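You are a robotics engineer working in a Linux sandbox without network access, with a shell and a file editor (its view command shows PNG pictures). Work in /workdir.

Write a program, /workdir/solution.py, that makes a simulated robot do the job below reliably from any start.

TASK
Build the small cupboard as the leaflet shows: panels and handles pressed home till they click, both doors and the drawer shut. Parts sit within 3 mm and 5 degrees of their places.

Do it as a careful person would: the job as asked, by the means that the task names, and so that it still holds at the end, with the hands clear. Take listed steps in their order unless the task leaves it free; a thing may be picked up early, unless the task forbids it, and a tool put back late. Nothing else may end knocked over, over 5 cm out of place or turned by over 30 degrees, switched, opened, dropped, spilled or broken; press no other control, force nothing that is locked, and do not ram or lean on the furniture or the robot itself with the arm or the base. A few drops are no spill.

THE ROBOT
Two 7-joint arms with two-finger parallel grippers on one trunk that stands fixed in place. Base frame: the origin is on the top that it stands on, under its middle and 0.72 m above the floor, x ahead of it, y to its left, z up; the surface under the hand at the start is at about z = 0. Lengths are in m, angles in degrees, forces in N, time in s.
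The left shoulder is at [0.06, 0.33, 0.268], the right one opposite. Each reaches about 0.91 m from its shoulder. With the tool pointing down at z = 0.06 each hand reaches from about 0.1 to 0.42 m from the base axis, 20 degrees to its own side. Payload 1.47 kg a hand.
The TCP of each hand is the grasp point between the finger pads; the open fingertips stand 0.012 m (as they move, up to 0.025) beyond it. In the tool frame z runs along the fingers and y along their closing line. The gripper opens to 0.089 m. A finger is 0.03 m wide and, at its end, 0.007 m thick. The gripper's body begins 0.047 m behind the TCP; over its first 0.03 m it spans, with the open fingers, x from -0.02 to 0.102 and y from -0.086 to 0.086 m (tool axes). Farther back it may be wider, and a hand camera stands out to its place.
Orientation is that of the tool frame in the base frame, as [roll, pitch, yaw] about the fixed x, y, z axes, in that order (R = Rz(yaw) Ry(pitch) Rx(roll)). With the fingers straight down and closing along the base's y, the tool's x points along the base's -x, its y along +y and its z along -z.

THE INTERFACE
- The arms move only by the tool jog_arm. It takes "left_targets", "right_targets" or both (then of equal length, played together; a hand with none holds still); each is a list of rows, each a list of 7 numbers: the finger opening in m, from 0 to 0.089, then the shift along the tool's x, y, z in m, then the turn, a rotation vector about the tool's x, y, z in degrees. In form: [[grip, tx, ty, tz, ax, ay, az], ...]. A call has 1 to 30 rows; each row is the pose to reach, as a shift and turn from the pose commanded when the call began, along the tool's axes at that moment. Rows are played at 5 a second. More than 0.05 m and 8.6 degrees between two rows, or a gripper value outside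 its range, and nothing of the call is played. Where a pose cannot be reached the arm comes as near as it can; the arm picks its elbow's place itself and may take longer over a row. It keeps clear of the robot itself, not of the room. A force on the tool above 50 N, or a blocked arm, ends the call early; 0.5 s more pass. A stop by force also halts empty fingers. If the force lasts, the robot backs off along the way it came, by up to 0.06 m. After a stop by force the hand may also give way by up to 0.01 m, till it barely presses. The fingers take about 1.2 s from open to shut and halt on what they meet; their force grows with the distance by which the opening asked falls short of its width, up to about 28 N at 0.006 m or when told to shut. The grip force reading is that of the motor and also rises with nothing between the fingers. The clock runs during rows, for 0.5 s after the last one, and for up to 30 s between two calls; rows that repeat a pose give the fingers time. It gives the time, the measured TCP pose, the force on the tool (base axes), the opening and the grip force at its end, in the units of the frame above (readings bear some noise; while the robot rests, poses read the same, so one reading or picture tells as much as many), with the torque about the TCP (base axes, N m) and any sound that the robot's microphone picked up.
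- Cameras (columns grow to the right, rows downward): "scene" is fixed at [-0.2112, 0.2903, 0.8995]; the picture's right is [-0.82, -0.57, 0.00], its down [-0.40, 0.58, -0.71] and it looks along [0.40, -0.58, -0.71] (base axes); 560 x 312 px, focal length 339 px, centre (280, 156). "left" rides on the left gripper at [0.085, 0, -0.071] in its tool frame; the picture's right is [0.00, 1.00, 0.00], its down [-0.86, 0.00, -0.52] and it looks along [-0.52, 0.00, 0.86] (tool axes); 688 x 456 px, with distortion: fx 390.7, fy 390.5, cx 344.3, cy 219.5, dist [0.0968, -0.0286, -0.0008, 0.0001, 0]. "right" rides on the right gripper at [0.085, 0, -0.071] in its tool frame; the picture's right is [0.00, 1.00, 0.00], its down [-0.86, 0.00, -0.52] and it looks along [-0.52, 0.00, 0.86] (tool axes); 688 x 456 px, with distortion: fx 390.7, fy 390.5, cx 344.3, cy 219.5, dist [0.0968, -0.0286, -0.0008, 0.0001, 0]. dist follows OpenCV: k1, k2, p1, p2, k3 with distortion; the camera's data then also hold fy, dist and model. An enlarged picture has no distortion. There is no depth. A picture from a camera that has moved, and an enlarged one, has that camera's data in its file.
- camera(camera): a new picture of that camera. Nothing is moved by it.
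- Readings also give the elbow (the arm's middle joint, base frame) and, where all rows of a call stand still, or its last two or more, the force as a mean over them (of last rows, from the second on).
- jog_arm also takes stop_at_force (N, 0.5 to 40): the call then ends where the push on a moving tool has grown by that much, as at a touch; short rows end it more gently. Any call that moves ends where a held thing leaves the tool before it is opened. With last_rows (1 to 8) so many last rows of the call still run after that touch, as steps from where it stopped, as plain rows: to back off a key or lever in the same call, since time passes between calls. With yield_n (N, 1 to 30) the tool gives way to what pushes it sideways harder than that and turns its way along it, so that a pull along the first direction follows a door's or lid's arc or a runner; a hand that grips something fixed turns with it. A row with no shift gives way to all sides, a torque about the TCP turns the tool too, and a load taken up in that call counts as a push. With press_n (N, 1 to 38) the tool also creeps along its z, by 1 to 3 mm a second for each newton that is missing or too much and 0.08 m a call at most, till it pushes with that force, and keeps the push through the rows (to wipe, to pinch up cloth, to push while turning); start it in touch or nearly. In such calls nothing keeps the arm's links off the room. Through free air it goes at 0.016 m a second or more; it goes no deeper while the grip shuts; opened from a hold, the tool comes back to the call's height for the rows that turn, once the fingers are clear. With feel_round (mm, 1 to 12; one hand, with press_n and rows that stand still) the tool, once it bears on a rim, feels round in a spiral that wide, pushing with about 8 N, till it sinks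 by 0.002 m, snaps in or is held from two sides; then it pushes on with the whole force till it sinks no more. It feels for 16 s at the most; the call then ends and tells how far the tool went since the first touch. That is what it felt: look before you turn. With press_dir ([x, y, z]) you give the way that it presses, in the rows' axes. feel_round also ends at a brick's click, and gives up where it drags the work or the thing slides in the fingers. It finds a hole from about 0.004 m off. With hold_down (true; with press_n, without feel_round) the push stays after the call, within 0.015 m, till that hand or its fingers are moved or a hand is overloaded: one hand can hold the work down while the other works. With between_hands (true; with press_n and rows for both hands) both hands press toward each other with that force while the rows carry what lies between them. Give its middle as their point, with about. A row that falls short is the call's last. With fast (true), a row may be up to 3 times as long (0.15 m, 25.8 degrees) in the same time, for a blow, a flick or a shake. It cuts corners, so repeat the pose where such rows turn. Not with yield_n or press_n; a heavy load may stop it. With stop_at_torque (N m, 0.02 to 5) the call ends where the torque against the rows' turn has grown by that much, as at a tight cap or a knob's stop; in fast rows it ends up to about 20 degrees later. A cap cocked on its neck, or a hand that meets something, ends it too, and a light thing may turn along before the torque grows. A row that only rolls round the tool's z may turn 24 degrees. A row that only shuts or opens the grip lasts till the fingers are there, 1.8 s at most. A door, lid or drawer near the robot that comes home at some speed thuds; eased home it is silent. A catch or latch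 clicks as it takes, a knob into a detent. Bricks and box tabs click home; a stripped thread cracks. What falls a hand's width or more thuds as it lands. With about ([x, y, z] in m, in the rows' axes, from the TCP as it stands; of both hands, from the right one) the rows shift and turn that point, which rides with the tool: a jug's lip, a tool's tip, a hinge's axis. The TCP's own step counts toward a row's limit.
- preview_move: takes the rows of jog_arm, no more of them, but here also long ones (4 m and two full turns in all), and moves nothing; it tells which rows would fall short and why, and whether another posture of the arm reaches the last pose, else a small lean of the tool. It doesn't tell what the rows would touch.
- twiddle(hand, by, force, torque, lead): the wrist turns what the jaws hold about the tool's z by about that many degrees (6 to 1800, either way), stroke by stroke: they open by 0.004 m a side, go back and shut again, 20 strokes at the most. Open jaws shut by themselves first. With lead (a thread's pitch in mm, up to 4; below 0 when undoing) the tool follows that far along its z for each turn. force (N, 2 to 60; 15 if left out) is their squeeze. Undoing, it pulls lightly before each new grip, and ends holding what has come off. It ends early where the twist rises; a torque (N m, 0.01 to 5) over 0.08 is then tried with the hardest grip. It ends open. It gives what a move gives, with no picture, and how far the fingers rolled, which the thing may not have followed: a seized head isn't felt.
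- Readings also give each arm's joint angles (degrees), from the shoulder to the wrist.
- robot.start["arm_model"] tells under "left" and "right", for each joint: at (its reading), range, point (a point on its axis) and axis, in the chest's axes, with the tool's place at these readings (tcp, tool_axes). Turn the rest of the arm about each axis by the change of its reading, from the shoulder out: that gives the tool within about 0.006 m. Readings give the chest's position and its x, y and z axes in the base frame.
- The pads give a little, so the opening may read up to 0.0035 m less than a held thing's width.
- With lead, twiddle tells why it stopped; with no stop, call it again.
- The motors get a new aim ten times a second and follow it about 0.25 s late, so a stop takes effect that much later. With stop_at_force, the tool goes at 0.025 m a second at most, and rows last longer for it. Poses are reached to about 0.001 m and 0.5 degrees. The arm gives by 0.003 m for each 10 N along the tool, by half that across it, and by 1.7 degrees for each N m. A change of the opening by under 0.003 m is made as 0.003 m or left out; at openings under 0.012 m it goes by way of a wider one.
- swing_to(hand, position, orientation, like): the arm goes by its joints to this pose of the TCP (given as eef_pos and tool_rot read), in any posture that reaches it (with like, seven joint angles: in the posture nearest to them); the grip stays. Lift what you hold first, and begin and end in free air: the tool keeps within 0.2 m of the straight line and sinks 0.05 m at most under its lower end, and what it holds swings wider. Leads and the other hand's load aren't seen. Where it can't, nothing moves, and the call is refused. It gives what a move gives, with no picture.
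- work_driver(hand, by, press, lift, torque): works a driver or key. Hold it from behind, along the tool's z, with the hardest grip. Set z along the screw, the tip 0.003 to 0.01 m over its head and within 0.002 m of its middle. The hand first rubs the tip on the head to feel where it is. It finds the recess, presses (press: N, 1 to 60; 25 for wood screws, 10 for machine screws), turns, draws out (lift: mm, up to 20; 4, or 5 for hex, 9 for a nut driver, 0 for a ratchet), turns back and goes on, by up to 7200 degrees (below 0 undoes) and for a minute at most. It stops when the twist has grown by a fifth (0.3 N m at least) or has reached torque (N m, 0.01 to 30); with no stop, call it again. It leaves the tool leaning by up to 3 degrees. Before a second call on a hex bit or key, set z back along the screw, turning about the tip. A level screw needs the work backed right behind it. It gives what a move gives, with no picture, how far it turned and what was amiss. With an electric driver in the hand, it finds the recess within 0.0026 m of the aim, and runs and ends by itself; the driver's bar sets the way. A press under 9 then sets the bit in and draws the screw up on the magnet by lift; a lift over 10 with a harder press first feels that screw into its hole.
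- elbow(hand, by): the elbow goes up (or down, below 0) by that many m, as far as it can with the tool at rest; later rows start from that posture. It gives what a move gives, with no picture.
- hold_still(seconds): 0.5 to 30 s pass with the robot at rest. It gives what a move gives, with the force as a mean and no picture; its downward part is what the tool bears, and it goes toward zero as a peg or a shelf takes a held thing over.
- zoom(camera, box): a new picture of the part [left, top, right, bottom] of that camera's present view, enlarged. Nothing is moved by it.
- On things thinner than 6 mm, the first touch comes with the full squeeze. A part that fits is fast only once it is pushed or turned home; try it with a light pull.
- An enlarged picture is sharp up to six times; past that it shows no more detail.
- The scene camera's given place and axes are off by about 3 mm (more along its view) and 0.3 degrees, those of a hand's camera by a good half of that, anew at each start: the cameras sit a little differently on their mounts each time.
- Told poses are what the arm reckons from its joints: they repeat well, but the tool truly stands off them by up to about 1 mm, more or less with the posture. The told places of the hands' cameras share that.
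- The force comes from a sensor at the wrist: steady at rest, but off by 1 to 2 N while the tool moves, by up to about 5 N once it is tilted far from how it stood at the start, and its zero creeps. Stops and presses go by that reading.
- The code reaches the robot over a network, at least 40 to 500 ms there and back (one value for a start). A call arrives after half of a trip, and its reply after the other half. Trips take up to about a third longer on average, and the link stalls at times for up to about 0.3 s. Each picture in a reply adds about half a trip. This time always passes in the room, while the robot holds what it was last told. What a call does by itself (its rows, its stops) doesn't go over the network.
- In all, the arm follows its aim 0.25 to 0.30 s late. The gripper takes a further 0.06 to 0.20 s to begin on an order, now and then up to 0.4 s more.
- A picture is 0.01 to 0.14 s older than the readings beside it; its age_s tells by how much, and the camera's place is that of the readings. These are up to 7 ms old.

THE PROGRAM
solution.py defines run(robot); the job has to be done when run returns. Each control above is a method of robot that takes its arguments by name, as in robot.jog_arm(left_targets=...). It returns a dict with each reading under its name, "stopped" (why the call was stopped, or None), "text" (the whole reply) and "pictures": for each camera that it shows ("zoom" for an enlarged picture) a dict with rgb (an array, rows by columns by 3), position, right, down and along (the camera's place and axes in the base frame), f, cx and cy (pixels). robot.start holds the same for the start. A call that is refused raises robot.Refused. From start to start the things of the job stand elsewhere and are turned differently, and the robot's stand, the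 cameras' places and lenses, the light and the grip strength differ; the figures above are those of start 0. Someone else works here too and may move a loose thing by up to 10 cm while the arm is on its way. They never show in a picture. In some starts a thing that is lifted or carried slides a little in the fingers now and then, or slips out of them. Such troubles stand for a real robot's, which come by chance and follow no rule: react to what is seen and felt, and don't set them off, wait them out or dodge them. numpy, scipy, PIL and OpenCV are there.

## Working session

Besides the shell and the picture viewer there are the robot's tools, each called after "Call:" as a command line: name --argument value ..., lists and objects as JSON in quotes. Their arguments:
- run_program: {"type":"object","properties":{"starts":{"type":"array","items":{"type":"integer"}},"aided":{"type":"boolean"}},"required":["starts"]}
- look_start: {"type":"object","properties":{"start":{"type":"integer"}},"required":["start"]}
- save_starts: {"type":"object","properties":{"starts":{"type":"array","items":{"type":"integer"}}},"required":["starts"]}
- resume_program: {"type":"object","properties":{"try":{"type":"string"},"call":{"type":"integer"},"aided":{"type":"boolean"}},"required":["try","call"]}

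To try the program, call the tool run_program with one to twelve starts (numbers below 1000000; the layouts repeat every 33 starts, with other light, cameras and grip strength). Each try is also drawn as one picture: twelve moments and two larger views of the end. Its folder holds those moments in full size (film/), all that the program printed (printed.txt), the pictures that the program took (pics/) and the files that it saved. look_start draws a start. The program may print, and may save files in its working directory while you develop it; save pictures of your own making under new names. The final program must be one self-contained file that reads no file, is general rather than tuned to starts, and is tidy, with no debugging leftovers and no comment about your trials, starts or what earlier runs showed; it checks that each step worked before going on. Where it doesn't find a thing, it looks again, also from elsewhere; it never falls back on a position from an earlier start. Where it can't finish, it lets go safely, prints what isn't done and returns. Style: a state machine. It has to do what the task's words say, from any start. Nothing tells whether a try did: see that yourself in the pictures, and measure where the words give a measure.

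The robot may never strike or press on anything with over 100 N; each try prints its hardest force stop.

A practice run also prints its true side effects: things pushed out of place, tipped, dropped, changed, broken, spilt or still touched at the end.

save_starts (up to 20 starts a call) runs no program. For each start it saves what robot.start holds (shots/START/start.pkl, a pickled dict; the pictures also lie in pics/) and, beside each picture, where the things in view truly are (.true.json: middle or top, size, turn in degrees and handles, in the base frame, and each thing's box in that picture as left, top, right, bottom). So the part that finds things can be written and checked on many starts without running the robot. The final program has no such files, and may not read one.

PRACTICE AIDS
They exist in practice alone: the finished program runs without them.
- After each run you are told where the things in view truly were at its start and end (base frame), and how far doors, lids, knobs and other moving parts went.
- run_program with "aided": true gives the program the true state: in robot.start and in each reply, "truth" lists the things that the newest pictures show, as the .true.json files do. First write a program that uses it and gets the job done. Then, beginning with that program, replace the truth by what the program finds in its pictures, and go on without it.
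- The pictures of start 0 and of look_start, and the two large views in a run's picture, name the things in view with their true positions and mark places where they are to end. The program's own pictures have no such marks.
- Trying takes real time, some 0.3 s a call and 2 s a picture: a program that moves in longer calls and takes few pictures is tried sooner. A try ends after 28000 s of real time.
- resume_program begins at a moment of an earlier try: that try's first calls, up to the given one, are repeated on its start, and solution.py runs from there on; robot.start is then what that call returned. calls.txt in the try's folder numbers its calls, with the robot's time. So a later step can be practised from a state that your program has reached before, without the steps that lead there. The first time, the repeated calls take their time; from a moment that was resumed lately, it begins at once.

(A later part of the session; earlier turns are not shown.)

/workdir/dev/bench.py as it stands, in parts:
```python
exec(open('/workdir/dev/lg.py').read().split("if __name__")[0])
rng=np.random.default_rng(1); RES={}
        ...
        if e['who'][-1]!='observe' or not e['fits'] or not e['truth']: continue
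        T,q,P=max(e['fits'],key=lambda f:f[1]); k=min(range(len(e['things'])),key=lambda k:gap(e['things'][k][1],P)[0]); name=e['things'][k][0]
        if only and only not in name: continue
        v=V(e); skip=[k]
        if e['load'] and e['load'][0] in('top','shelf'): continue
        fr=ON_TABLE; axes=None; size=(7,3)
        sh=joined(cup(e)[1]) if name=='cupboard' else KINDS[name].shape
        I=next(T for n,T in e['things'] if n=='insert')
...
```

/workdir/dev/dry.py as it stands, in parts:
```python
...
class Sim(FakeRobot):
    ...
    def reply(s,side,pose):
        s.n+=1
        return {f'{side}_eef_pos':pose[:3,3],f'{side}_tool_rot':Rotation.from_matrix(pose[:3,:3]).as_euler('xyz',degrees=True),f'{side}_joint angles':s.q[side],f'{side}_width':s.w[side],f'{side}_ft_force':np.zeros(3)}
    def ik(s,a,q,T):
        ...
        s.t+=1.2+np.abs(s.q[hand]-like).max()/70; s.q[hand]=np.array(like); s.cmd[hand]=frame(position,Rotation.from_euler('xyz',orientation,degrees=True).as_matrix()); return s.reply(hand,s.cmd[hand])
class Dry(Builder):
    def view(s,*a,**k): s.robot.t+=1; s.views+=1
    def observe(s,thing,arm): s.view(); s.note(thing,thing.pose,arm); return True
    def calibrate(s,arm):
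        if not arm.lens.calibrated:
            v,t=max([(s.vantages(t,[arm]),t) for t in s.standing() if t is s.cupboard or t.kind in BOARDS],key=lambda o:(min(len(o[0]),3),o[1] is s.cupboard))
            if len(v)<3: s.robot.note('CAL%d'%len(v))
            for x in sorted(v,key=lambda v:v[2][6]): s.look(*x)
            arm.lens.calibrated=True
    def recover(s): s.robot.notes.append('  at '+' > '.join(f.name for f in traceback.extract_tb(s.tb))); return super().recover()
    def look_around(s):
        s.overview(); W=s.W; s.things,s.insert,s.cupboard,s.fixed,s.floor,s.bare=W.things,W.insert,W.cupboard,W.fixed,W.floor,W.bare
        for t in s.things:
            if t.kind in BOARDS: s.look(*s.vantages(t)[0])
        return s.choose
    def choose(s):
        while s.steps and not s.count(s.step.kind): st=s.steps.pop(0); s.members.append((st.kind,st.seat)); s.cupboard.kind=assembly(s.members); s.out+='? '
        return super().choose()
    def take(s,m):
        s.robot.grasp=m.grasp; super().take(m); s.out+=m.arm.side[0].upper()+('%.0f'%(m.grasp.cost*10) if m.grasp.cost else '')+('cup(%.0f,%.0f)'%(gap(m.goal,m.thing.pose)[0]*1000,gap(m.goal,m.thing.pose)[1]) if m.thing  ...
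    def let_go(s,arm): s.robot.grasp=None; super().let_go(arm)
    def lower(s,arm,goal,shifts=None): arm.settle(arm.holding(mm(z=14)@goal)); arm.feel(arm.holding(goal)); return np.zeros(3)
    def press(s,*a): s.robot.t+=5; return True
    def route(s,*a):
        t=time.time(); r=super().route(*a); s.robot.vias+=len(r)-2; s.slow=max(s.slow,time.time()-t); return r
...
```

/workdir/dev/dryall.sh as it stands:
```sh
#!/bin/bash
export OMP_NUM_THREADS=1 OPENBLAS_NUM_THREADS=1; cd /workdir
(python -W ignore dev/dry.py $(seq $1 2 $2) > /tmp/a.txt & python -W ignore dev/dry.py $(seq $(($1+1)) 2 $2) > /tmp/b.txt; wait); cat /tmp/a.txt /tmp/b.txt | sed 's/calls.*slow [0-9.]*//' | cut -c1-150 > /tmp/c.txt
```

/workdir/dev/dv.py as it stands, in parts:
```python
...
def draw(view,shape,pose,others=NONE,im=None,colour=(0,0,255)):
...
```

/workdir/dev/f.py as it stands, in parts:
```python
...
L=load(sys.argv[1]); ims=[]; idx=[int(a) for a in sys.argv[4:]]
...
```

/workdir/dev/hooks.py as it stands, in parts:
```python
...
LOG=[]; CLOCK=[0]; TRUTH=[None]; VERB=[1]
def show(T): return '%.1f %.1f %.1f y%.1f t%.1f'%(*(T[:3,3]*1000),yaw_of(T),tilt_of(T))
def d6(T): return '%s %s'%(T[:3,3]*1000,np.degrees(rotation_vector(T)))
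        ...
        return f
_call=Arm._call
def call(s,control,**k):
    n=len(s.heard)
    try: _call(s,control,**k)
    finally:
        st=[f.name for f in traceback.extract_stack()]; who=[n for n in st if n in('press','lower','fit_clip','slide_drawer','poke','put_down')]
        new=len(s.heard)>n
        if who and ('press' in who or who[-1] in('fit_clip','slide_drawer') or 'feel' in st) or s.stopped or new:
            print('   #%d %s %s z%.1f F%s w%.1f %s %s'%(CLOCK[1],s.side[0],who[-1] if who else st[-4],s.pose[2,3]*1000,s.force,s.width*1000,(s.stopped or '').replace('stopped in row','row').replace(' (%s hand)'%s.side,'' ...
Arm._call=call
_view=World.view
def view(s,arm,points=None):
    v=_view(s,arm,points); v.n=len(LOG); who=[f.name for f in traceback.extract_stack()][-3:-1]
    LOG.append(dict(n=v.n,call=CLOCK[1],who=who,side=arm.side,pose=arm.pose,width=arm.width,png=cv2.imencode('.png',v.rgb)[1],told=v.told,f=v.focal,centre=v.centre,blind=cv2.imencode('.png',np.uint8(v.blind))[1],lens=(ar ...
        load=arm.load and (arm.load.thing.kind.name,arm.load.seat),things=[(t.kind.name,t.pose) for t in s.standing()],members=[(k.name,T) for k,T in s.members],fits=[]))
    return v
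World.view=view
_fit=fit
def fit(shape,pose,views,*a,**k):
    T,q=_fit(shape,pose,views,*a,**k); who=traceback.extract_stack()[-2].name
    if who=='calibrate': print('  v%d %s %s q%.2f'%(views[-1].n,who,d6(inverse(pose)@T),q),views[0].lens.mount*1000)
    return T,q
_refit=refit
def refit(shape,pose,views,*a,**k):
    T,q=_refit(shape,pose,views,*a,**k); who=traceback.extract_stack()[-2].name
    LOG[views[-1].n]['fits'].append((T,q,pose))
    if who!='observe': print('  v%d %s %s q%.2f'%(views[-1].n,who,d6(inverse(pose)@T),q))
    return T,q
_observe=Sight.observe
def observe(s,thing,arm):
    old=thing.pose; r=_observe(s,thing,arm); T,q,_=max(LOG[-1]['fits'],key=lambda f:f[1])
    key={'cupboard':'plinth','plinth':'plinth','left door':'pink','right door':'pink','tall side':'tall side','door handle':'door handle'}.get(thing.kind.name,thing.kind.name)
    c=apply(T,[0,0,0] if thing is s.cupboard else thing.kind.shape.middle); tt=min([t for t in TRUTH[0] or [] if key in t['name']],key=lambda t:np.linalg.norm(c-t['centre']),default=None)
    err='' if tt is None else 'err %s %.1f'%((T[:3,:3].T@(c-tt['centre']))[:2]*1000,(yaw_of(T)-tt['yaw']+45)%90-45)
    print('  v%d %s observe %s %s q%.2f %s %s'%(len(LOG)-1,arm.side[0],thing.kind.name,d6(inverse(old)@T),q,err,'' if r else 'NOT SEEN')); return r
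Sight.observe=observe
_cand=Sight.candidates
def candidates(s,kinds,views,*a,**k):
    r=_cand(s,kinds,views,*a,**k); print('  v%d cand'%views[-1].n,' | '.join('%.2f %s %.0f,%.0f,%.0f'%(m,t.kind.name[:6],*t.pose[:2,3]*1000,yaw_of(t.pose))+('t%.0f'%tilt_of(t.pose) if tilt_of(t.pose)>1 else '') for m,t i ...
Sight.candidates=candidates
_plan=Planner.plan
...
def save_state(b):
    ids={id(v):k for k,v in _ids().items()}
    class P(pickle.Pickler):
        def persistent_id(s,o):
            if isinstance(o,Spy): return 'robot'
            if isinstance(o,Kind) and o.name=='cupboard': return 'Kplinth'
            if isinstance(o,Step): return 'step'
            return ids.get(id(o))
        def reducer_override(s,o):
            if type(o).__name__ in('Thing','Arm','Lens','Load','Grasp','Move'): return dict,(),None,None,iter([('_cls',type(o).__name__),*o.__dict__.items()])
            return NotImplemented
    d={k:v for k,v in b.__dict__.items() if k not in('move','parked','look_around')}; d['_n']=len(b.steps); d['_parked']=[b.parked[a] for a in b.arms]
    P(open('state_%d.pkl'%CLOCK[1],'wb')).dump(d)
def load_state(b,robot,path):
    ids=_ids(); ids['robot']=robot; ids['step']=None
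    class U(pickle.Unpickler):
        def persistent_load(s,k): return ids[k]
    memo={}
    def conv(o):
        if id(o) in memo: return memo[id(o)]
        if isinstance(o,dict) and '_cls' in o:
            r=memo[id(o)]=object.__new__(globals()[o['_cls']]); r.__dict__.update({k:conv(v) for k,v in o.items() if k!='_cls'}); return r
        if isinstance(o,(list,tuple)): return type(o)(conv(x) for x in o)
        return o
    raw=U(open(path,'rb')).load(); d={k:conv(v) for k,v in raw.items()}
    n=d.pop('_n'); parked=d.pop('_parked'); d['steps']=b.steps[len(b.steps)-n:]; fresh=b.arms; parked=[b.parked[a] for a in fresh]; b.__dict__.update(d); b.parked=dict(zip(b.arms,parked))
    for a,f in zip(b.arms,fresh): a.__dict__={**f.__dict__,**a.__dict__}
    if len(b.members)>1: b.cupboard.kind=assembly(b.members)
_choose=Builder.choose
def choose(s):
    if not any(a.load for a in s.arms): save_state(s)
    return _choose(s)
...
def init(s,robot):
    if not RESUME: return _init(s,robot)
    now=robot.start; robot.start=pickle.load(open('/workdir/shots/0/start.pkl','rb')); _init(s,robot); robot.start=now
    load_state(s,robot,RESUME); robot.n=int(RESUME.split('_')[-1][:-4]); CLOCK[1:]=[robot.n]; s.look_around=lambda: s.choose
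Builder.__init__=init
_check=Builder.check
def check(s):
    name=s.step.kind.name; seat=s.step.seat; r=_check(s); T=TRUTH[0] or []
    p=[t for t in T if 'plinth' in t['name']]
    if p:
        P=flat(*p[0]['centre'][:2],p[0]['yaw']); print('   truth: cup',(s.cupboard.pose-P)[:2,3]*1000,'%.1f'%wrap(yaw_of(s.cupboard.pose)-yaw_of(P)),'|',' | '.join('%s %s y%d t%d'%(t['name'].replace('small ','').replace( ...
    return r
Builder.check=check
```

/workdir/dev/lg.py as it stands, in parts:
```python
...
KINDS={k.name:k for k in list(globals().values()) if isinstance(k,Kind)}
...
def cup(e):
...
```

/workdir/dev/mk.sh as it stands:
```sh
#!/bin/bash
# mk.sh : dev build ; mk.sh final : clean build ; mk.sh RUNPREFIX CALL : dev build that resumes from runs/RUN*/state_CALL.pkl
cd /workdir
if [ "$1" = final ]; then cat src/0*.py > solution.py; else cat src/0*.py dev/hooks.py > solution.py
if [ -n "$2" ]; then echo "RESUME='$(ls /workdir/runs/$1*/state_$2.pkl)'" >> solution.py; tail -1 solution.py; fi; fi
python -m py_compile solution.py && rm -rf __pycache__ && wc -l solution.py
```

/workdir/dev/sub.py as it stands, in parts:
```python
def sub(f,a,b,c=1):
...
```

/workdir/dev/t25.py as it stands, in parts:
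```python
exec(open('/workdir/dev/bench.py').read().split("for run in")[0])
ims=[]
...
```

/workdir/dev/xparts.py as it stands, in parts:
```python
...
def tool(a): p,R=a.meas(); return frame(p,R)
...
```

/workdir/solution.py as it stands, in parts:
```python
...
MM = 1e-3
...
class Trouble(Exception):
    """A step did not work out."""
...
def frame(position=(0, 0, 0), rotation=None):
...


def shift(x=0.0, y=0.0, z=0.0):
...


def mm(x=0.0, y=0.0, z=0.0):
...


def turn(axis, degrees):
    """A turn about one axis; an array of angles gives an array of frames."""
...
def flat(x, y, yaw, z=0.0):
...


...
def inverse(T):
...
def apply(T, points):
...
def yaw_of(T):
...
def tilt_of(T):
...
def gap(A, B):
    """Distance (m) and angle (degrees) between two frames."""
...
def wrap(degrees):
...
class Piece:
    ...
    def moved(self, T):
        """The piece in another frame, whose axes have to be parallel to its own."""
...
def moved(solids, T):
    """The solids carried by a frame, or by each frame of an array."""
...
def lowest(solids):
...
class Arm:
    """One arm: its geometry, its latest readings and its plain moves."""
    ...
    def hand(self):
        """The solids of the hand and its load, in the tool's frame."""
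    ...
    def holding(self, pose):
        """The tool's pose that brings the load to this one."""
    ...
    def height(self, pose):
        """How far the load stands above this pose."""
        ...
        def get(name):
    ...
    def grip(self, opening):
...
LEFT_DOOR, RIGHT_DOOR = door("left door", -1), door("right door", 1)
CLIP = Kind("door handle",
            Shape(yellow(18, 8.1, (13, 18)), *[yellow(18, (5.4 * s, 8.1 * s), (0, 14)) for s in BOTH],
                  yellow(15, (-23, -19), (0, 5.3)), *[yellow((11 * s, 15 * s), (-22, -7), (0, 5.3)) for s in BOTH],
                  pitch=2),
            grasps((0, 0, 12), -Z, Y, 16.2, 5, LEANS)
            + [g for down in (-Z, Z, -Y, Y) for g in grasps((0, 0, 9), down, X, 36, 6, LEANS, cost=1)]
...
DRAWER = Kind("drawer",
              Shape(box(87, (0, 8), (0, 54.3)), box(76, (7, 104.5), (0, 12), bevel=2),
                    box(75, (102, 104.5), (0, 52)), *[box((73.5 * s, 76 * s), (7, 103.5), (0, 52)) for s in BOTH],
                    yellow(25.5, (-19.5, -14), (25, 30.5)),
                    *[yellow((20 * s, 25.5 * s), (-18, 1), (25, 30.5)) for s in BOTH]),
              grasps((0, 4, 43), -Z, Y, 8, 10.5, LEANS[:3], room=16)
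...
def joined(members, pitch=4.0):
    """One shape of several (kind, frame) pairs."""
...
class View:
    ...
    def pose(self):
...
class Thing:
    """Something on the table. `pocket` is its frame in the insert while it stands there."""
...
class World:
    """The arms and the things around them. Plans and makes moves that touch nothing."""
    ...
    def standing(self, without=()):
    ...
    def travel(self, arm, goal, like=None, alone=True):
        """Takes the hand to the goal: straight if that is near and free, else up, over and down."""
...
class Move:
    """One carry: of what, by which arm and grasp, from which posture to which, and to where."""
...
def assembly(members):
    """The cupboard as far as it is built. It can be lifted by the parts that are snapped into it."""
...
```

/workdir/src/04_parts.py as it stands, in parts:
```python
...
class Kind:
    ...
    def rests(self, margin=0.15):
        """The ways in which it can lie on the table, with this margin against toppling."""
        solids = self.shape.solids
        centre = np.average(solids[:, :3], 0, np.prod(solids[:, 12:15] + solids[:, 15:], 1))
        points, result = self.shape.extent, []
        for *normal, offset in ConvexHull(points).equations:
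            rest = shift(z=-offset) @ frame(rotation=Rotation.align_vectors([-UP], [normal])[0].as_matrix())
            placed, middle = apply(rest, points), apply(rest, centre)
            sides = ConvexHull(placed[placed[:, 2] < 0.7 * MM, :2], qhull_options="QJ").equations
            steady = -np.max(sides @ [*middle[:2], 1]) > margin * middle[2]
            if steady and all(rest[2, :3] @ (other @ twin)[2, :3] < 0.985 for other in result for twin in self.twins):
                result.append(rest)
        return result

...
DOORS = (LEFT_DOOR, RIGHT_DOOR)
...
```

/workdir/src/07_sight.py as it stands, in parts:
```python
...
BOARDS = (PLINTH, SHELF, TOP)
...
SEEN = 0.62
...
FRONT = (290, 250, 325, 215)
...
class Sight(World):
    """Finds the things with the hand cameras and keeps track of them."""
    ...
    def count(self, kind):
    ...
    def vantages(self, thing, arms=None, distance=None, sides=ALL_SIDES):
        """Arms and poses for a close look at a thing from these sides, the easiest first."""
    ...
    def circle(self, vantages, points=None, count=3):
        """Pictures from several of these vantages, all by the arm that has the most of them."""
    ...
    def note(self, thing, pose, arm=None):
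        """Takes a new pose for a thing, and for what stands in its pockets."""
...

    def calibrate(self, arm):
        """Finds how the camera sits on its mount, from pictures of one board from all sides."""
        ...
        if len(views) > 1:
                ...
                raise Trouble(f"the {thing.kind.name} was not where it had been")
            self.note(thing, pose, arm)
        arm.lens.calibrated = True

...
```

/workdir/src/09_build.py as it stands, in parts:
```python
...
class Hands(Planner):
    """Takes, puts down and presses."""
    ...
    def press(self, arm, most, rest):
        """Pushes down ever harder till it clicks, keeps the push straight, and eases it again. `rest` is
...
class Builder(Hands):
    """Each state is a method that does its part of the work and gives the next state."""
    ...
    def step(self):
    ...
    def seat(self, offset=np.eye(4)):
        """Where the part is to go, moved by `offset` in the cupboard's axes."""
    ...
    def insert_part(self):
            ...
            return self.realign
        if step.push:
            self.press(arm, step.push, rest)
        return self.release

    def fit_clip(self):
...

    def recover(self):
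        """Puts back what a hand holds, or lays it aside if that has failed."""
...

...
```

```bash
cd /workdir && cat > /tmp/e6.py <<'EOF'
import sys; sys.path.insert(0,'/workdir/dev')
from sub import sub
sub('src/09_build.py','''        if step.push:
            self.press(arm, step.push, rest)
        return self.release
''','''        clicked = step.push and self.press(arm, step.push, rest)
        return self.release if clicked or arm.height(self.seat()) < 3.5 * MM else self.realign
''')
sub('src/07_sight.py','''            self.note(thing, pose, arm)
        arm.lens.calibrated''','''            self.note(thing, pose, arm if thing is self.cupboard else None)
        arm.lens.calibrated''')
s=open('dev/hooks.py').read()
a=s.index('_call=Arm._call'); b=s.index('_cand=Sight')
s=s[:a]+'''_call=Arm._call
def call(s,control,**k):
    n=len(s.heard)
    try: _call(s,control,**k)
    finally:
        st=[f.name for f in traceback.extract_stack()]; who=[n for n in st if n in('press','lower','fit_clip','slide_drawer','press_home','shut','put_down','sound')]
        new=len(s.heard)>n
        if who and ('press' in who or who[-1] in('fit_clip','slide_drawer') or 'feel' in st or 'nudge' in st) or s.stopped or new:
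            print('   #%d %s %s z%.1f F%s w%.1f %s %s'%(CLOCK[1],s.side[0],who[-1] if who else st[-4],s.pose[2,3]*1000,s.force,s.width*1000,(s.stopped or '').replace('stopped in row','row').replace(' (%s hand)'%s.side,'').split('changed by as')[0].replace('the force on the tool ','F')[:70],s.heard[n:] or ''),*(['T',s.torque*100,s.pose[:2,3]*1000] if 'nudge' in st else []))
Arm._call=call
_view=World.view
def view(s,arm,points=None):
    v=_view(s,arm,points); v.n=len(LOG); who=[f.name for f in traceback.extract_stack()][-4:-1]
    LOG.append(dict(n=v.n,call=CLOCK[1],who=who,side=arm.side,pose=arm.pose,width=arm.width,png=cv2.imencode('.png',v.rgb)[1],told=v.told,f=v.focal,centre=v.centre,blind=cv2.imencode('.png',np.uint8(v.blind))[1],lens=(arm.lens.mount.copy(),arm.lens.balance),truth=TRUTH[0],
        load=arm.load and (arm.load.thing.kind.name,arm.load.seat),things=[(t.kind.name,t.pose) for t in s.standing()],members=[('plinth',np.eye(4))]+[(d.kind.name,d.seat) for d in s.done],fits=[]))
    return v
World.view=view
_fit=fit
def fit(shape,pose,views,*a,**k):
    T,q=_fit(shape,pose,views,*a,**k); who=traceback.extract_stack()[-2].name
    if who=='calibrate': print('  v%d %s %s q%.2f'%(views[-1].n,who,d6(inverse(pose)@T),q),views[0].lens.mount*1000)
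    return T,q
def kind_name(shape): return next((k.name for k in globals().values() if isinstance(k,Kind) and k.shape is shape),'insert' if len(set(shape.colour))>1 and 'grey' in shape.colour else 'cupboard')
_locate=locate
def locate(shape,pose,views,*a,**k):
    q,T=_locate(shape,pose,views,*a,**k); who=traceback.extract_stack()[-2].name
    for v in views: LOG[v.n]['fits'].append((T,q,pose,kind_name(shape)))
    if who!='observe': print('  v%d %s %s %s q%.2f'%(views[-1].n,who,kind_name(shape),d6(inverse(pose)@T),q))
    return q,T
_seek=seek
def seek(shape,near,radius,views,*a,**k):
    q,T=_seek(shape,near,radius,views,*a,**k)
    if T is not None:
        for v in views: LOG[v.n]['fits'].append((T,q,T,kind_name(shape)))
    print('  v%d seek %s %s q%.2f'%(views[-1].n,kind_name(shape),T is not None and show(T),q)); return q,T
def against_truth(s,thing,T):
    key={'cupboard':'plinth','left door':'pink','right door':'pink'}.get(thing.kind.name,thing.kind.name)
    c=apply(T,[0,0,0] if thing is s.cupboard else thing.kind.shape.middle); tt=min([t for t in TRUTH[0] or [] if key in t['name']],key=lambda t:np.linalg.norm(c-t['centre']),default=None)
    return '' if tt is None else 'err %s %.1f'%((T[:3,:3].T@(c-tt['centre']))[:2]*1000,(yaw_of(T)-tt['yaw']+45)%90-45)+(' tilt %.0f/%.0f'%(tilt_of(T),tt['tilt']) if tt['tilt']>3 else '')
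_observe=Sight.observe
def observe(s,thing,arm):
    old=thing.pose; r=_observe(s,thing,arm); T,q,*_=LOG[-1]['fits'][-1]
    print('  v%d %s observe %s %s q%.2f %s %s'%(len(LOG)-1,arm.side[0],thing.kind.name,d6(inverse(old)@T),q,against_truth(s,thing,T),'' if r else 'NOT SEEN')); return r
Sight.observe=observe
_confirm=Sight.confirm
def confirm(s,thing,*a):
    r=_confirm(s,thing,*a); print('  confirm',thing.kind.name,r,show(thing.pose),thing.pocket is not None,against_truth(s,thing,thing.pose)); return r
Sight.confirm=confirm
'''+s[b:]
s=s.replace("if isinstance(o,Step): return 'step'\n","if isinstance(o,Step): return 'step'\n            if isinstance(o,Counter): return 'counter'\n").replace("ids['step']=None","ids['step']=None; ids['counter']=Counter()")
s=s.replace("not in('move','parked','look_around')}","not in('move','parked','done')}; d['_arm']=b.move and b.move.arm.side")
a=s.index("    n=d.pop('_n')"); b=s.index('_choose=')
s=s[:a]+'''    n=d.pop('_n'); d.pop('_parked'); side=d.pop('_arm',None); k=len(b.steps)-n; d['done'],d['steps']=b.steps[:k],b.steps[k:]; d['troubles']=Counter(); d['surveyed']=True
    fresh=b.arms; parked=[b.parked[a] for a in fresh]; b.__dict__.update(d); b.parked=dict(zip(b.arms,parked))
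    for a,f in zip(b.arms,fresh): a.__dict__={**f.__dict__,**a.__dict__,'heard':''}
    b.move=Move(None,getattr(b,side or 'left'),None,None,None,None,0)
    if b.done: b.cupboard.kind=assembly(b.done)
'''+s[b:]
s=s.replace("if not any(a.load for a in s.arms): save_state(s)","if s.surveyed and not any(a.load for a in s.arms): save_state(s)").replace("; s.look_around=lambda: s.choose","")
a=s.index('_check=Builder.check')
s=s[:a]+'''_check=Builder.check
def check(s):
    name=s.done[-1].kind.name; r=_check(s); T=TRUTH[0] or []
    p=[t for t in T if 'plinth' in t['name']]
    if p:
        P=flat(*p[0]['centre'][:2],p[0]['yaw']); print('   truth: cup',(s.cupboard.pose-P)[:2,3]*1000,'%.1f'%wrap(yaw_of(s.cupboard.pose)-yaw_of(P)),'|',' | '.join('%s %s y%d t%d'%(t['name'].replace('small ','').replace('cupboard ','')[:9],apply(inverse(P),t['centre'])*1000,wrap(t['yaw']-p[0]['yaw']),t['tilt']) for t in T if np.linalg.norm(np.subtract(t['centre'],p[0]['centre'])[:2])<.11 and (name.replace('left ','').replace('right ','') in t['name'] or 'pink' in t['name'] and abs(wrap(t['yaw']-p[0]['yaw']))>1)))
    if len(s.done)>=STOP.get(START(),STOP.get(0,99)): return None
    return r
Builder.check=check
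# ---- injected faults: FAULTS[start or 0][number of done steps] = ('drop', share) | ('slide', x, z, angle) | ('cup', x, y, yaw)
FAULTS={}; STOP={}
def START(): return int(os.getcwd().split('start')[-1]) if 'start' in os.getcwd() else FAULTS.get('start',0)
def fault(s,kind):
    F=FAULTS.get(START(),FAULTS.get(0,{})); f=F.get(len(s.done))
    if f and f[0]==kind: print('FAULT',f); return F.pop(len(s.done))[1:]
_take=Hands.take
def take(s,m):
    if m.final and (f:=fault(s,'slide')):
        off=mm(f[0],0,-f[1])@turn('y',f[2]); real=m.grasp; m.grasp=replace(real,tool=real.tool@off); _take(s,m); m.grasp=real; m.arm.load.seat=off@m.arm.load.seat
    else: _take(s,m)
Hands.take=take
_bring=Builder.bring
def bring(s):
    arm=s.move.arm
    if f:=fault(s,'drop'):
        goal=arm.holding(s.seat(s.step.way[0])); t=arm.load.thing; P=frame(arm.aim[:3,3]+f[0]*(goal-arm.aim)[:3,3],arm.aim[:3,:3])@turn('z',f[2] if len(f)>2 else 0); P[2,3]+=f[1]-lowest(moved(arm.hand(),P))
        s.travel(arm,P); arm.load=None; arm.grip(.05); arm.grip(0); t.pose,t.lost=shift(*arm.pose[:2,3]),True; raise Trouble('dropped on purpose')
    if f:=fault(s,'cup'): s.cupboard.pose=s.cupboard.pose@flat(f[0]*MM,f[1]*MM,f[2])
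    return _bring(s)
Builder.bring=bring
'''
open('dev/hooks.py','w').write(s)
# dry run
sub('dev/dry.py',"f'{side}_ft_force':np.zeros(3)}","f'{side}_ft_force':np.zeros(3),f'{side}_torque':np.zeros(3)}")
s=open('dev/dry.py').read()
a=s.index('    def calibrate'); b=s.index('    def recover')
s=s[:a]+'''    def calibrate(s,arm):
        v,t=max([(s.vantages(t,[arm]),t) for t in s.standing() if t is s.cupboard or t.kind in BOARDS],key=lambda o:(min(len(o[0]),3),o[1] is s.cupboard))
        if len(v)<3: s.robot.note('CAL%d'%len(v))
        s.circle(v,None,4); arm.lens.calibrated=True
    def check(s):
        if s.done[-1].kind in(*DOORS,CLIP,DRAWER) and not s.vantages(s.cupboard,sides=FRONT): s.robot.note('NOFRONT')
        if s.done[-1].kind in(RIGHT_DOOR,DRAWER):
            for st in s.done[3:5]:
                t=Thing(st.kind,s.cupboard.pose@st.seat); trav=s.travel; s.travel=lambda *a,**k:1/0
                try: s.point_at(t,apply(t.pose,np.array(st.spots[0])*MM),t.pose[:3,1],0,(0,12,25,45,65)); s.robot.note('NODOORPOKE')
                except ZeroDivisionError: pass
                del s.travel
        return super().check()
    def point_at(s,*a):
        r=super().point_at(*a)
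        if r is None and a[0].kind is DRAWER: s.robot.note('NOPOKE')
        return r
'''+s[b:]
s=s.replace("        return s.choose\n    def choose","        s.surveyed=True; return s.choose\n    def choose")
s=s.replace("while s.steps and not s.count(s.step.kind): st=s.steps.pop(0); s.members.append((st.kind,st.seat)); s.cupboard.kind=assembly(s.members); s.out+='? '","while s.surveyed and s.steps and not s.count(s.step.kind): s.done.append(s.steps.pop(0)); s.cupboard.kind=assembly(s.done); s.out+='? '")
s=s.replace("def press(s,*a): s.robot.t+=5; return True","def press(s,arm,*a): s.robot.t+=5; arm.heard='snap'; return True")
s=s.replace("class Dry(Builder):","locate=lambda shape,guess,*a:(1,guess)\nclass Dry(Builder):")
open('dev/dry.py','w').write(s)
sub('dev/f.py',"""        T,q,P=max(e['fits'],key=lambda f:f[1])
        if 'look_across' in e['who']: name=[x for x in L[:i+2] if x['load']][-1]['load'][0]
        else: name=min(e['things'],key=lambda t:gap(t[1],P)[0])[0]
        sh=joined(cup(e)[1]) if name=='cupboard' else KINDS[name].shape
        draw(v,sh,T,im=im)
""","""        for name in {f[3] for f in e['fits']}:
            T,q,P,_=max([f for f in e['fits'] if f[3]==name],key=lambda f:f[1])
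            draw(v,joined(cup(e)[1]) if name=='cupboard' else KINDS[name].shape,T,im=im,colour=(0,0,255) if name!='cupboard' else (255,128,0))
""")
sub('dev/bench.py',"T,q,P=max(e['fits'],key=lambda f:f[1]);","T,q,P=max(e['fits'],key=lambda f:f[1])[:3];")
EOF
python /tmp/e6.py && dev/mk.sh && time python -W ignore dev/dry.py 0 18
```

```text
2357 solution.py
 0 R R L R R R R R R R R R | left 2 calls 283 t660 views 45 vias 4 slow 0.3 cpu 24 
      Trouble Traceback (most recent call last):
  File "/workdir/dev/dry.py", line 86, in one
    try: b.run()
         ~~~~~^^
  File "<string>", line 211, in run
  File "/workdir/dev/dry.py", line 64, in choose
    return super().choose()
           ~~~~~~~~~~~~~~^^
  File "<string>", line 240, in choose
  File "<string>", line 116, in plan
  File "<string>", line 92, in layovers
  File "<string>", line 37, in rests
ValueError: operands could not be broadcast together with shapes (7,3) (7,2) 

18 L L Lcup(25,0)>R R R R R R R R R R | left 2 calls 302 t698 views 44 vias 5 slow 0.2 cpu 18 
      Trouble Traceback (most recent call last):
  File "/workdir/dev/dry.py", line 86, in one
    try: b.run()
         ~~~~~^^
  File "<string>", line 211, in run
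  File "/workdir/dev/dry.py", line 64, in choose
    return super().choose()
           ~~~~~~~~~~~~~~^^
  File "<string>", line 240, in choose
  File "<string>", line 116, in plan
  File "<string>", line 92, in layovers
  File "<string>", line 37, in rests
ValueError: operands could not be broadcast together with shapes (7,3) (7,2) 

real	0m43.157s
user	0m42.740s
sys	0m0.326s
```

```bash
cd /workdir && grep -n "15:\]" src/*.py; sed -i 's/solids\[:, 15:\], 1))/solids[:, 15:16], 1))/' src/04_parts.py && time dev/dryall.sh 0 32; cat /tmp/c.txt
```

```text
src/04_parts.py:37:        centre = np.average(solids[:, :3], 0, np.prod(solids[:, 12:15] + solids[:, 15:], 1))
Still running in the background as job /tmp/bash_jobs.1000/3bff34f43183 (pid 6479).
```

```bash
cd /workdir; ls /tmp/bash_jobs.1000/3bff34f43183; cat /tmp/bash_jobs.1000/3bff34f43183/rc 2>/dev/null; pgrep -af dry.py; cat /tmp/a.txt /tmp/b.txt | sed 's/calls.*slow [0-9.]*//' | cut -c1-150
```

```text
pid
rc
stderr
stdout
waiter
0
 0 R R L R R R R R R R R R R>R R | left 0  cpu 39
 2 L L L L L R R10 L L R L L L>L R>L | left 0  cpu 45
 4 L L L L L R R R L L L L L>L R | left 0  cpu 41
 6 R R R R R R R R R R R R R>R R | left 0  cpu 34
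 8 L L L L L L R R R R L R R>R R | left 0  cpu 39 
      LINKS in fetch>take>settle>slide>trace door handle 
      LINKS in fetch>take>feel door handle 
      LINKS in fetch>take>grip door handle 
      LINKS in fetch>take>slide>trace door handle
10 L Lcup(56,0)>R R R R R R R10 R R R R R>R R | left 0  cpu 29
12 L L L L L R18 ? ? R R R R R>R R | left 0  cpu 22
14 L L L L L R R L R R L L R10>L R | left 0  cpu 39
16 L Lcup(90,0)>R R L L R R R R R R R R>R R | left 0  cpu 53
18 L L Lcup(25,0)>R R R R R R R R R R R>R Rcup(25,20)>R | left 0  cpu 42 
      NODOORPOKE
20 L L R R R R R R R R R R R>R R | left 0  cpu 39
22 L L L L L R ? R L R L L L>L Lcup(50,0)>R | left 0  cpu 27 
      NODOORPOKE
24 L L L L L L10>L R L L L L L R>L R | left 0  cpu 38
26 L L L L L L R L R R L8 L R10>L R | left 0  cpu 43 
      NODOORPOKE
28 R R R R R R R10 L R R R10 R R>R R | left 0  cpu 33
30 L L L L R ? ? R L L18 L L L>L Lcup(0,20)>R10 | left 0  cpu 26 
      NODOORPOKE
32 L L L L L L R L L L L L L>L R | left 0  cpu 22
 1 R L L R R R R R R R R R R>R R | left 0  cpu 37
 3 R Rcup(50,90)>L R R R R R R R L R R R>R Rcup(25,20)>R | left 0  cpu 45 
      SHORT in lay_over>put_down>slide>trace tall side 
      SHORT in lay_over>put_down>feel tall side 
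      SHORT in lay_over>put_down>let_go>grip tall side 
      SHORT in lay_over>put_down>let_go>slide>trace tall side
 5 L L L L L R10>R R R R R L R R>R R | left 0  cpu 55
 7 L L L L L R R L L R L L R>L R | left 0  cpu 40
 9 L Lcup(50,0)>L R R R R R R10 R R R R R>R R | left 0  cpu 40
11 R R R R R R10 R R R R R R R>R R | left 0  cpu 27
13 L L L L L L10 R10>L L L R L L R10>L R10 | left 0  cpu 58 
      NODOORPOKE
15 R R R R R R10 R R R R R R R>R R | left 0  cpu 25
17 L L R R R R R L L L R R R>R R | left 0  cpu 38
19 L L Lcup(25,0)>L L R R R R R R R R R>R Rcup(35,20)>R | left 0  cpu 45 
      NODOORPOKE in  door handle
21 R R L L L R ? R R R L L L10>L R | left 0  cpu 38
23 L R R R R R R R R R R R R>R Rcup(25,0)>R | left 0  cpu 26 
      NODOORPOKE
25 L L L L L R R R L L L L L>L R | left 0  cpu 28
27 L R R R R R R R R R R R R>R R | left 0  cpu 36
29 L Lcup(50,0)>R R R R R R R R R R8 R R>R R | left 0  cpu 29 
      CAL2 in measure tall back
31 L L L L L L ? L L L L L L>L L | left 0  cpu 23
```

```bash
cd /workdir && dev/mk.sh
```

```text
2357 solution.py
```

Call:
run_program --starts '[117,109,103,106]' --aided true

```text
start 117: the program ran to its end; ended at 522 s after 239 calls; force stops 0; side effects: none; picture: runs/027_start117/film.png
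truly, at the start (base frame, m): small cupboard plinth middle [0.258, -0.298, 0.014], turned -97.0 degrees; left small pink door middle [0.279, 0.095, 0.065], turned -121.0 degrees; right small pink door middle [0.216, -0.011, 0.065], turned -121.0 degrees; small drawer middle [0.504, -0.747, 0.027], turned 91.0 degrees; tall back panel middle [0.342, -0.014, 0.066], turned -121.0 degrees; tall side panel middle [0.326, 0.067, 0.066], turned 149.0 degrees; tall side panel middle [0.263, -0.039, 0.066], turned 149.0 degrees; door handle middle [0.178, -0.662, 0.009], turned 133.0 degrees; door handle middle [0.216, -0.797, 0.009], turned -44.0 degrees; small cupboard shelf middle [0.153, -0.491, 0.015], turned -179.0 degrees; low back panel middle [0.2, 0.07, 0.044], turned -121.0 degrees; low side panel middle [0.185, 0.152, 0.044], turned 149.0 degrees; low side panel middle [0.121, 0.045, 0.044], turned 149.0 degrees; small cupboard top middle [0.372, -0.523, 0.016], turned 45.0 degrees; carrying handle middle [0.314, -0.762, 0.008], turned -73.0 degrees; small cupboard leaflet middle [0.654, -0.242, 0.133], turned -95.0 degrees
truly, at the end (base frame, m): small cupboard plinth middle [0.258, -0.298, 0.014], turned -97.0 degrees; left small pink door middle [0.279, 0.095, 0.065], turned -121.0 degrees; right small pink door middle [0.216, -0.011, 0.065], turned -121.0 degrees; small drawer middle [0.504, -0.747, 0.027], turned 91.0 degrees; tall back panel middle [0.342, -0.014, 0.066], turned -121.0 degrees; tall side panel middle [0.326, 0.067, 0.066], turned 149.0 degrees; tall side panel middle [0.263, -0.039, 0.066], turned 149.0 degrees; door handle middle [0.178, -0.662, 0.009], turned 133.0 degrees; door handle middle [0.216, -0.797, 0.009], turned -44.0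 degrees; small cupboard shelf middle [0.153, -0.491, 0.015], turned -179.0 degrees; low back panel middle [0.2, 0.07, 0.044], turned -121.0 degrees; low side panel middle [0.185, 0.152, 0.044], turned 149.0 degrees; low side panel middle [0.121, 0.045, 0.044], turned 149.0 degrees; small cupboard top middle [0.372, -0.523, 0.016], turned 45.0 degrees; carrying handle middle [0.314, -0.762, 0.008], turned -73.0 degrees
in 0 troubles 8 Not done: tall back, tall side, tall side, left door, right door, door handle, door handle calls 239 clock 522 real 744 cpu 54 views 63

start 109: the program ran to its end; ended at 1098 s after 617 calls; force stops 0; side effects: none; picture: runs/027_start109/film.png
truly, at the start (base frame, m): small cupboard plinth middle [0.218, -0.187, 0.014], turned 52.0 degrees; left small pink door middle [0.332, 0.162, 0.065], turned -111.0 degrees; right small pink door middle [0.288, 0.046, 0.065], turned -111.0 degrees; small drawer middle [0.577, -0.606, 0.027], turned -159.0 degrees; tall back panel middle [0.412, 0.065, 0.066], turned -111.0 degrees; tall side panel middle [0.383, 0.143, 0.066], turned 159.0 degrees; tall side panel middle [0.339, 0.027, 0.066], turned 159.0 degrees; door handle middle [0.462, -0.462, 0.009], turned -120.0 degrees; door handle middle [0.448, -0.37, 0.009], turned -62.0 degrees; small cupboard shelf middle [0.242, -0.427, 0.015], turned 27.0 degrees; low back panel middle [0.258, 0.124, 0.044], turned -111.0 degrees; low side panel middle [0.229, 0.201, 0.044], turned 159.0 degrees; low side panel middle [0.185, 0.085, 0.044], turned 159.0 degrees; small cupboard top middle [0.431, -0.212, 0.016], turned 85.0 degrees; carrying handle middle [0.135, -0.628, 0.008], turned 44.0 degrees; small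 cupboard leaflet middle [0.662, -0.2, 0.133], turned -90.0 degrees
truly, at the end (base frame, m): small cupboard plinth middle [0.269, -0.132, 0.014], turned 53.0 degrees; left small pink door middle [0.288, -0.201, 0.071], turned 47.0 degrees; right small pink door middle [0.341, -0.132, 0.071], turned 59.0 degrees; small drawer middle [0.282, -0.14, 0.17], turned 53.0 degrees; tall back panel middle [0.228, -0.1, 0.072], turned -127.0 degrees; tall side panel middle [0.319, -0.067, 0.072], turned -127.0 degrees; door handle middle [0.338, -0.151, 0.112], turned 59.0 degrees; door handle middle [0.306, -0.193, 0.112], turned 47.0 degrees; small cupboard shelf middle [0.269, -0.132, 0.137], turned 53.0 degrees; small cupboard top middle [0.269, -0.132, 0.214], turned 53.0 degrees; carrying handle middle [0.269, -0.132, 0.243], turned -127.0 degrees
in 15 troubles 2 The cupboard is built. calls 617 clock 1098 real 1870 cpu 103 views 58

start 103: the program ran to its end; ended at 502 s after 250 calls; force stops 0; side effects: none; picture: runs/027_start103/film.png
truly, at the start (base frame, m): left small pink door middle [0.282, 0.498, 0.065], turned -67.0 degrees; right small pink door middle [0.33, 0.384, 0.065], turned -67.0 degrees; small drawer middle [0.467, -0.322, 0.027], turned 26.0 degrees; tall back panel middle [0.407, 0.484, 0.066], turned -67.0 degrees; tall side panel middle [0.333, 0.52, 0.066], turned -157.0 degrees; tall side panel middle [0.381, 0.405, 0.066], turned -157.0 degrees; door handle middle [0.315, -0.424, 0.009], turned -160.0 degrees; door handle middle [0.196, -0.297, 0.009], turned 44.0 degrees; small cupboard shelf middle [0.222, -0.109, 0.015], turned -81.0 degrees; low back panel middle [0.255, 0.42, 0.044], turned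 -67.0 degrees; low side panel middle [0.181, 0.456, 0.044], turned -157.0 degrees; low side panel middle [0.229, 0.341, 0.044], turned -157.0 degrees; small cupboard top middle [0.408, -0.104, 0.016], turned -83.0 degrees; carrying handle middle [0.292, -0.315, 0.008], turned -75.0 degrees; folded green t-shirt middle [0.317, 0.794, 0.034], turned -89.0 degrees; folded green t-shirt middle [0.321, 0.798, 0.014], turned -91.0 degrees
truly, at the end (base frame, m): small cupboard plinth middle [0.243, 0.127, 0.014], turned -90.0 degrees; left small pink door middle [0.282, 0.498, 0.065], turned -67.0 degrees; right small pink door middle [0.33, 0.384, 0.065], turned -67.0 degrees; small drawer middle [0.467, -0.322, 0.027], turned 26.0 degrees; tall back panel middle [0.407, 0.484, 0.066], turned -67.0 degrees; tall side panel middle [0.333, 0.52, 0.066], turned -157.0 degrees; tall side panel middle [0.381, 0.405, 0.066], turned -157.0 degrees; door handle middle [0.315, -0.424, 0.009], turned -160.0 degrees; door handle middle [0.196, -0.297, 0.009], turned 44.0 degrees; small cupboard shelf middle [0.222, -0.109, 0.015], turned -81.0 degrees; low back panel middle [0.255, 0.42, 0.044], turned -67.0 degrees; low side panel middle [0.181, 0.456, 0.044], turned -157.0 degrees; low side panel middle [0.229, 0.341, 0.044], turned -157.0 degrees; small cupboard top middle [0.408, -0.104, 0.016], turned -83.0 degrees; carrying handle middle [0.292, -0.315, 0.008], turned -75.0 degrees
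in 0 troubles 8 Not done: tall back, tall side, tall side, left door, right door, door handle, door handle calls 250 clock 502 real 691 cpu 45 views 56

start 106: the program ran to its end; ended at 523 s after 250 calls; force stops 0; side effects: none; picture: runs/027_start106/film.png
truly, at the start (base frame, m): small cupboard plinth middle [0.279, 0.104, 0.014], turned 173.0 degrees; left small pink door middle [0.372, 0.396, 0.065], turned -97.0 degrees; right small pink door middle [0.357, 0.273, 0.065], turned -97.0 degrees; small drawer middle [0.586, -0.331, 0.027], turned 84.0 degrees; tall back panel middle [0.473, 0.321, 0.066], turned -97.0 degrees; tall side panel middle [0.426, 0.389, 0.066], turned 173.0 degrees; tall side panel middle [0.411, 0.266, 0.066], turned 173.0 degrees; door handle middle [0.467, -0.264, 0.009], turned -69.0 degrees; door handle middle [0.371, -0.43, 0.009], turned -155.0 degrees; small cupboard shelf middle [0.174, -0.118, 0.015], turned 175.0 degrees; low back panel middle [0.31, 0.341, 0.044], turned -97.0 degrees; low side panel middle [0.262, 0.409, 0.044], turned 173.0 degrees; low side panel middle [0.248, 0.286, 0.044], turned 173.0 degrees; small cupboard top middle [0.392, -0.09, 0.016], turned -15.0 degrees; packing insert middle [0.364, 0.334, 0.014], turned -97.0 degrees; small cupboard leaflet middle [0.638, 0.13, 0.133], turned -91.0 degrees
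truly, at the end (base frame, m): small cupboard plinth middle [0.279, 0.104, 0.014], turned 173.0 degrees; left small pink door middle [0.372, 0.396, 0.065], turned -97.0 degrees; right small pink door middle [0.357, 0.273, 0.065], turned -97.0 degrees; small drawer middle [0.586, -0.331, 0.027], turned 84.0 degrees; tall back panel middle [0.473, 0.321, 0.066], turned -97.0 degrees; tall side panel middle [0.426, 0.389, 0.066], turned 173.0 degrees; tall side panel middle [0.411, 0.266, 0.066], turned 173.0 degrees; door handle middle [0.467, -0.264, 0.009], turned -69.0 degrees; door handle middle [0.371, -0.43, 0.009], turned -155.0 degrees; small cupboard shelf middle [0.174, -0.118, 0.015], turned 175.0 degrees; low back panel middle [0.31, 0.341, 0.044], turned -97.0 degrees; low side panel middle [0.262, 0.409, 0.044], turned 173.0 degrees; low side panel middle [0.248, 0.286, 0.044], turned 173.0 degrees; small cupboard top middle [0.392, -0.09, 0.016], turned -15.0 degrees; carrying handle middle [0.197, -0.338, 0.008], turned 115.0 degrees
in 0 troubles 8 Not done: tall back, tall side, tall side, left door, right door, door handle, door handle calls 250 clock 523 real 719 cpu 51 views 61
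```

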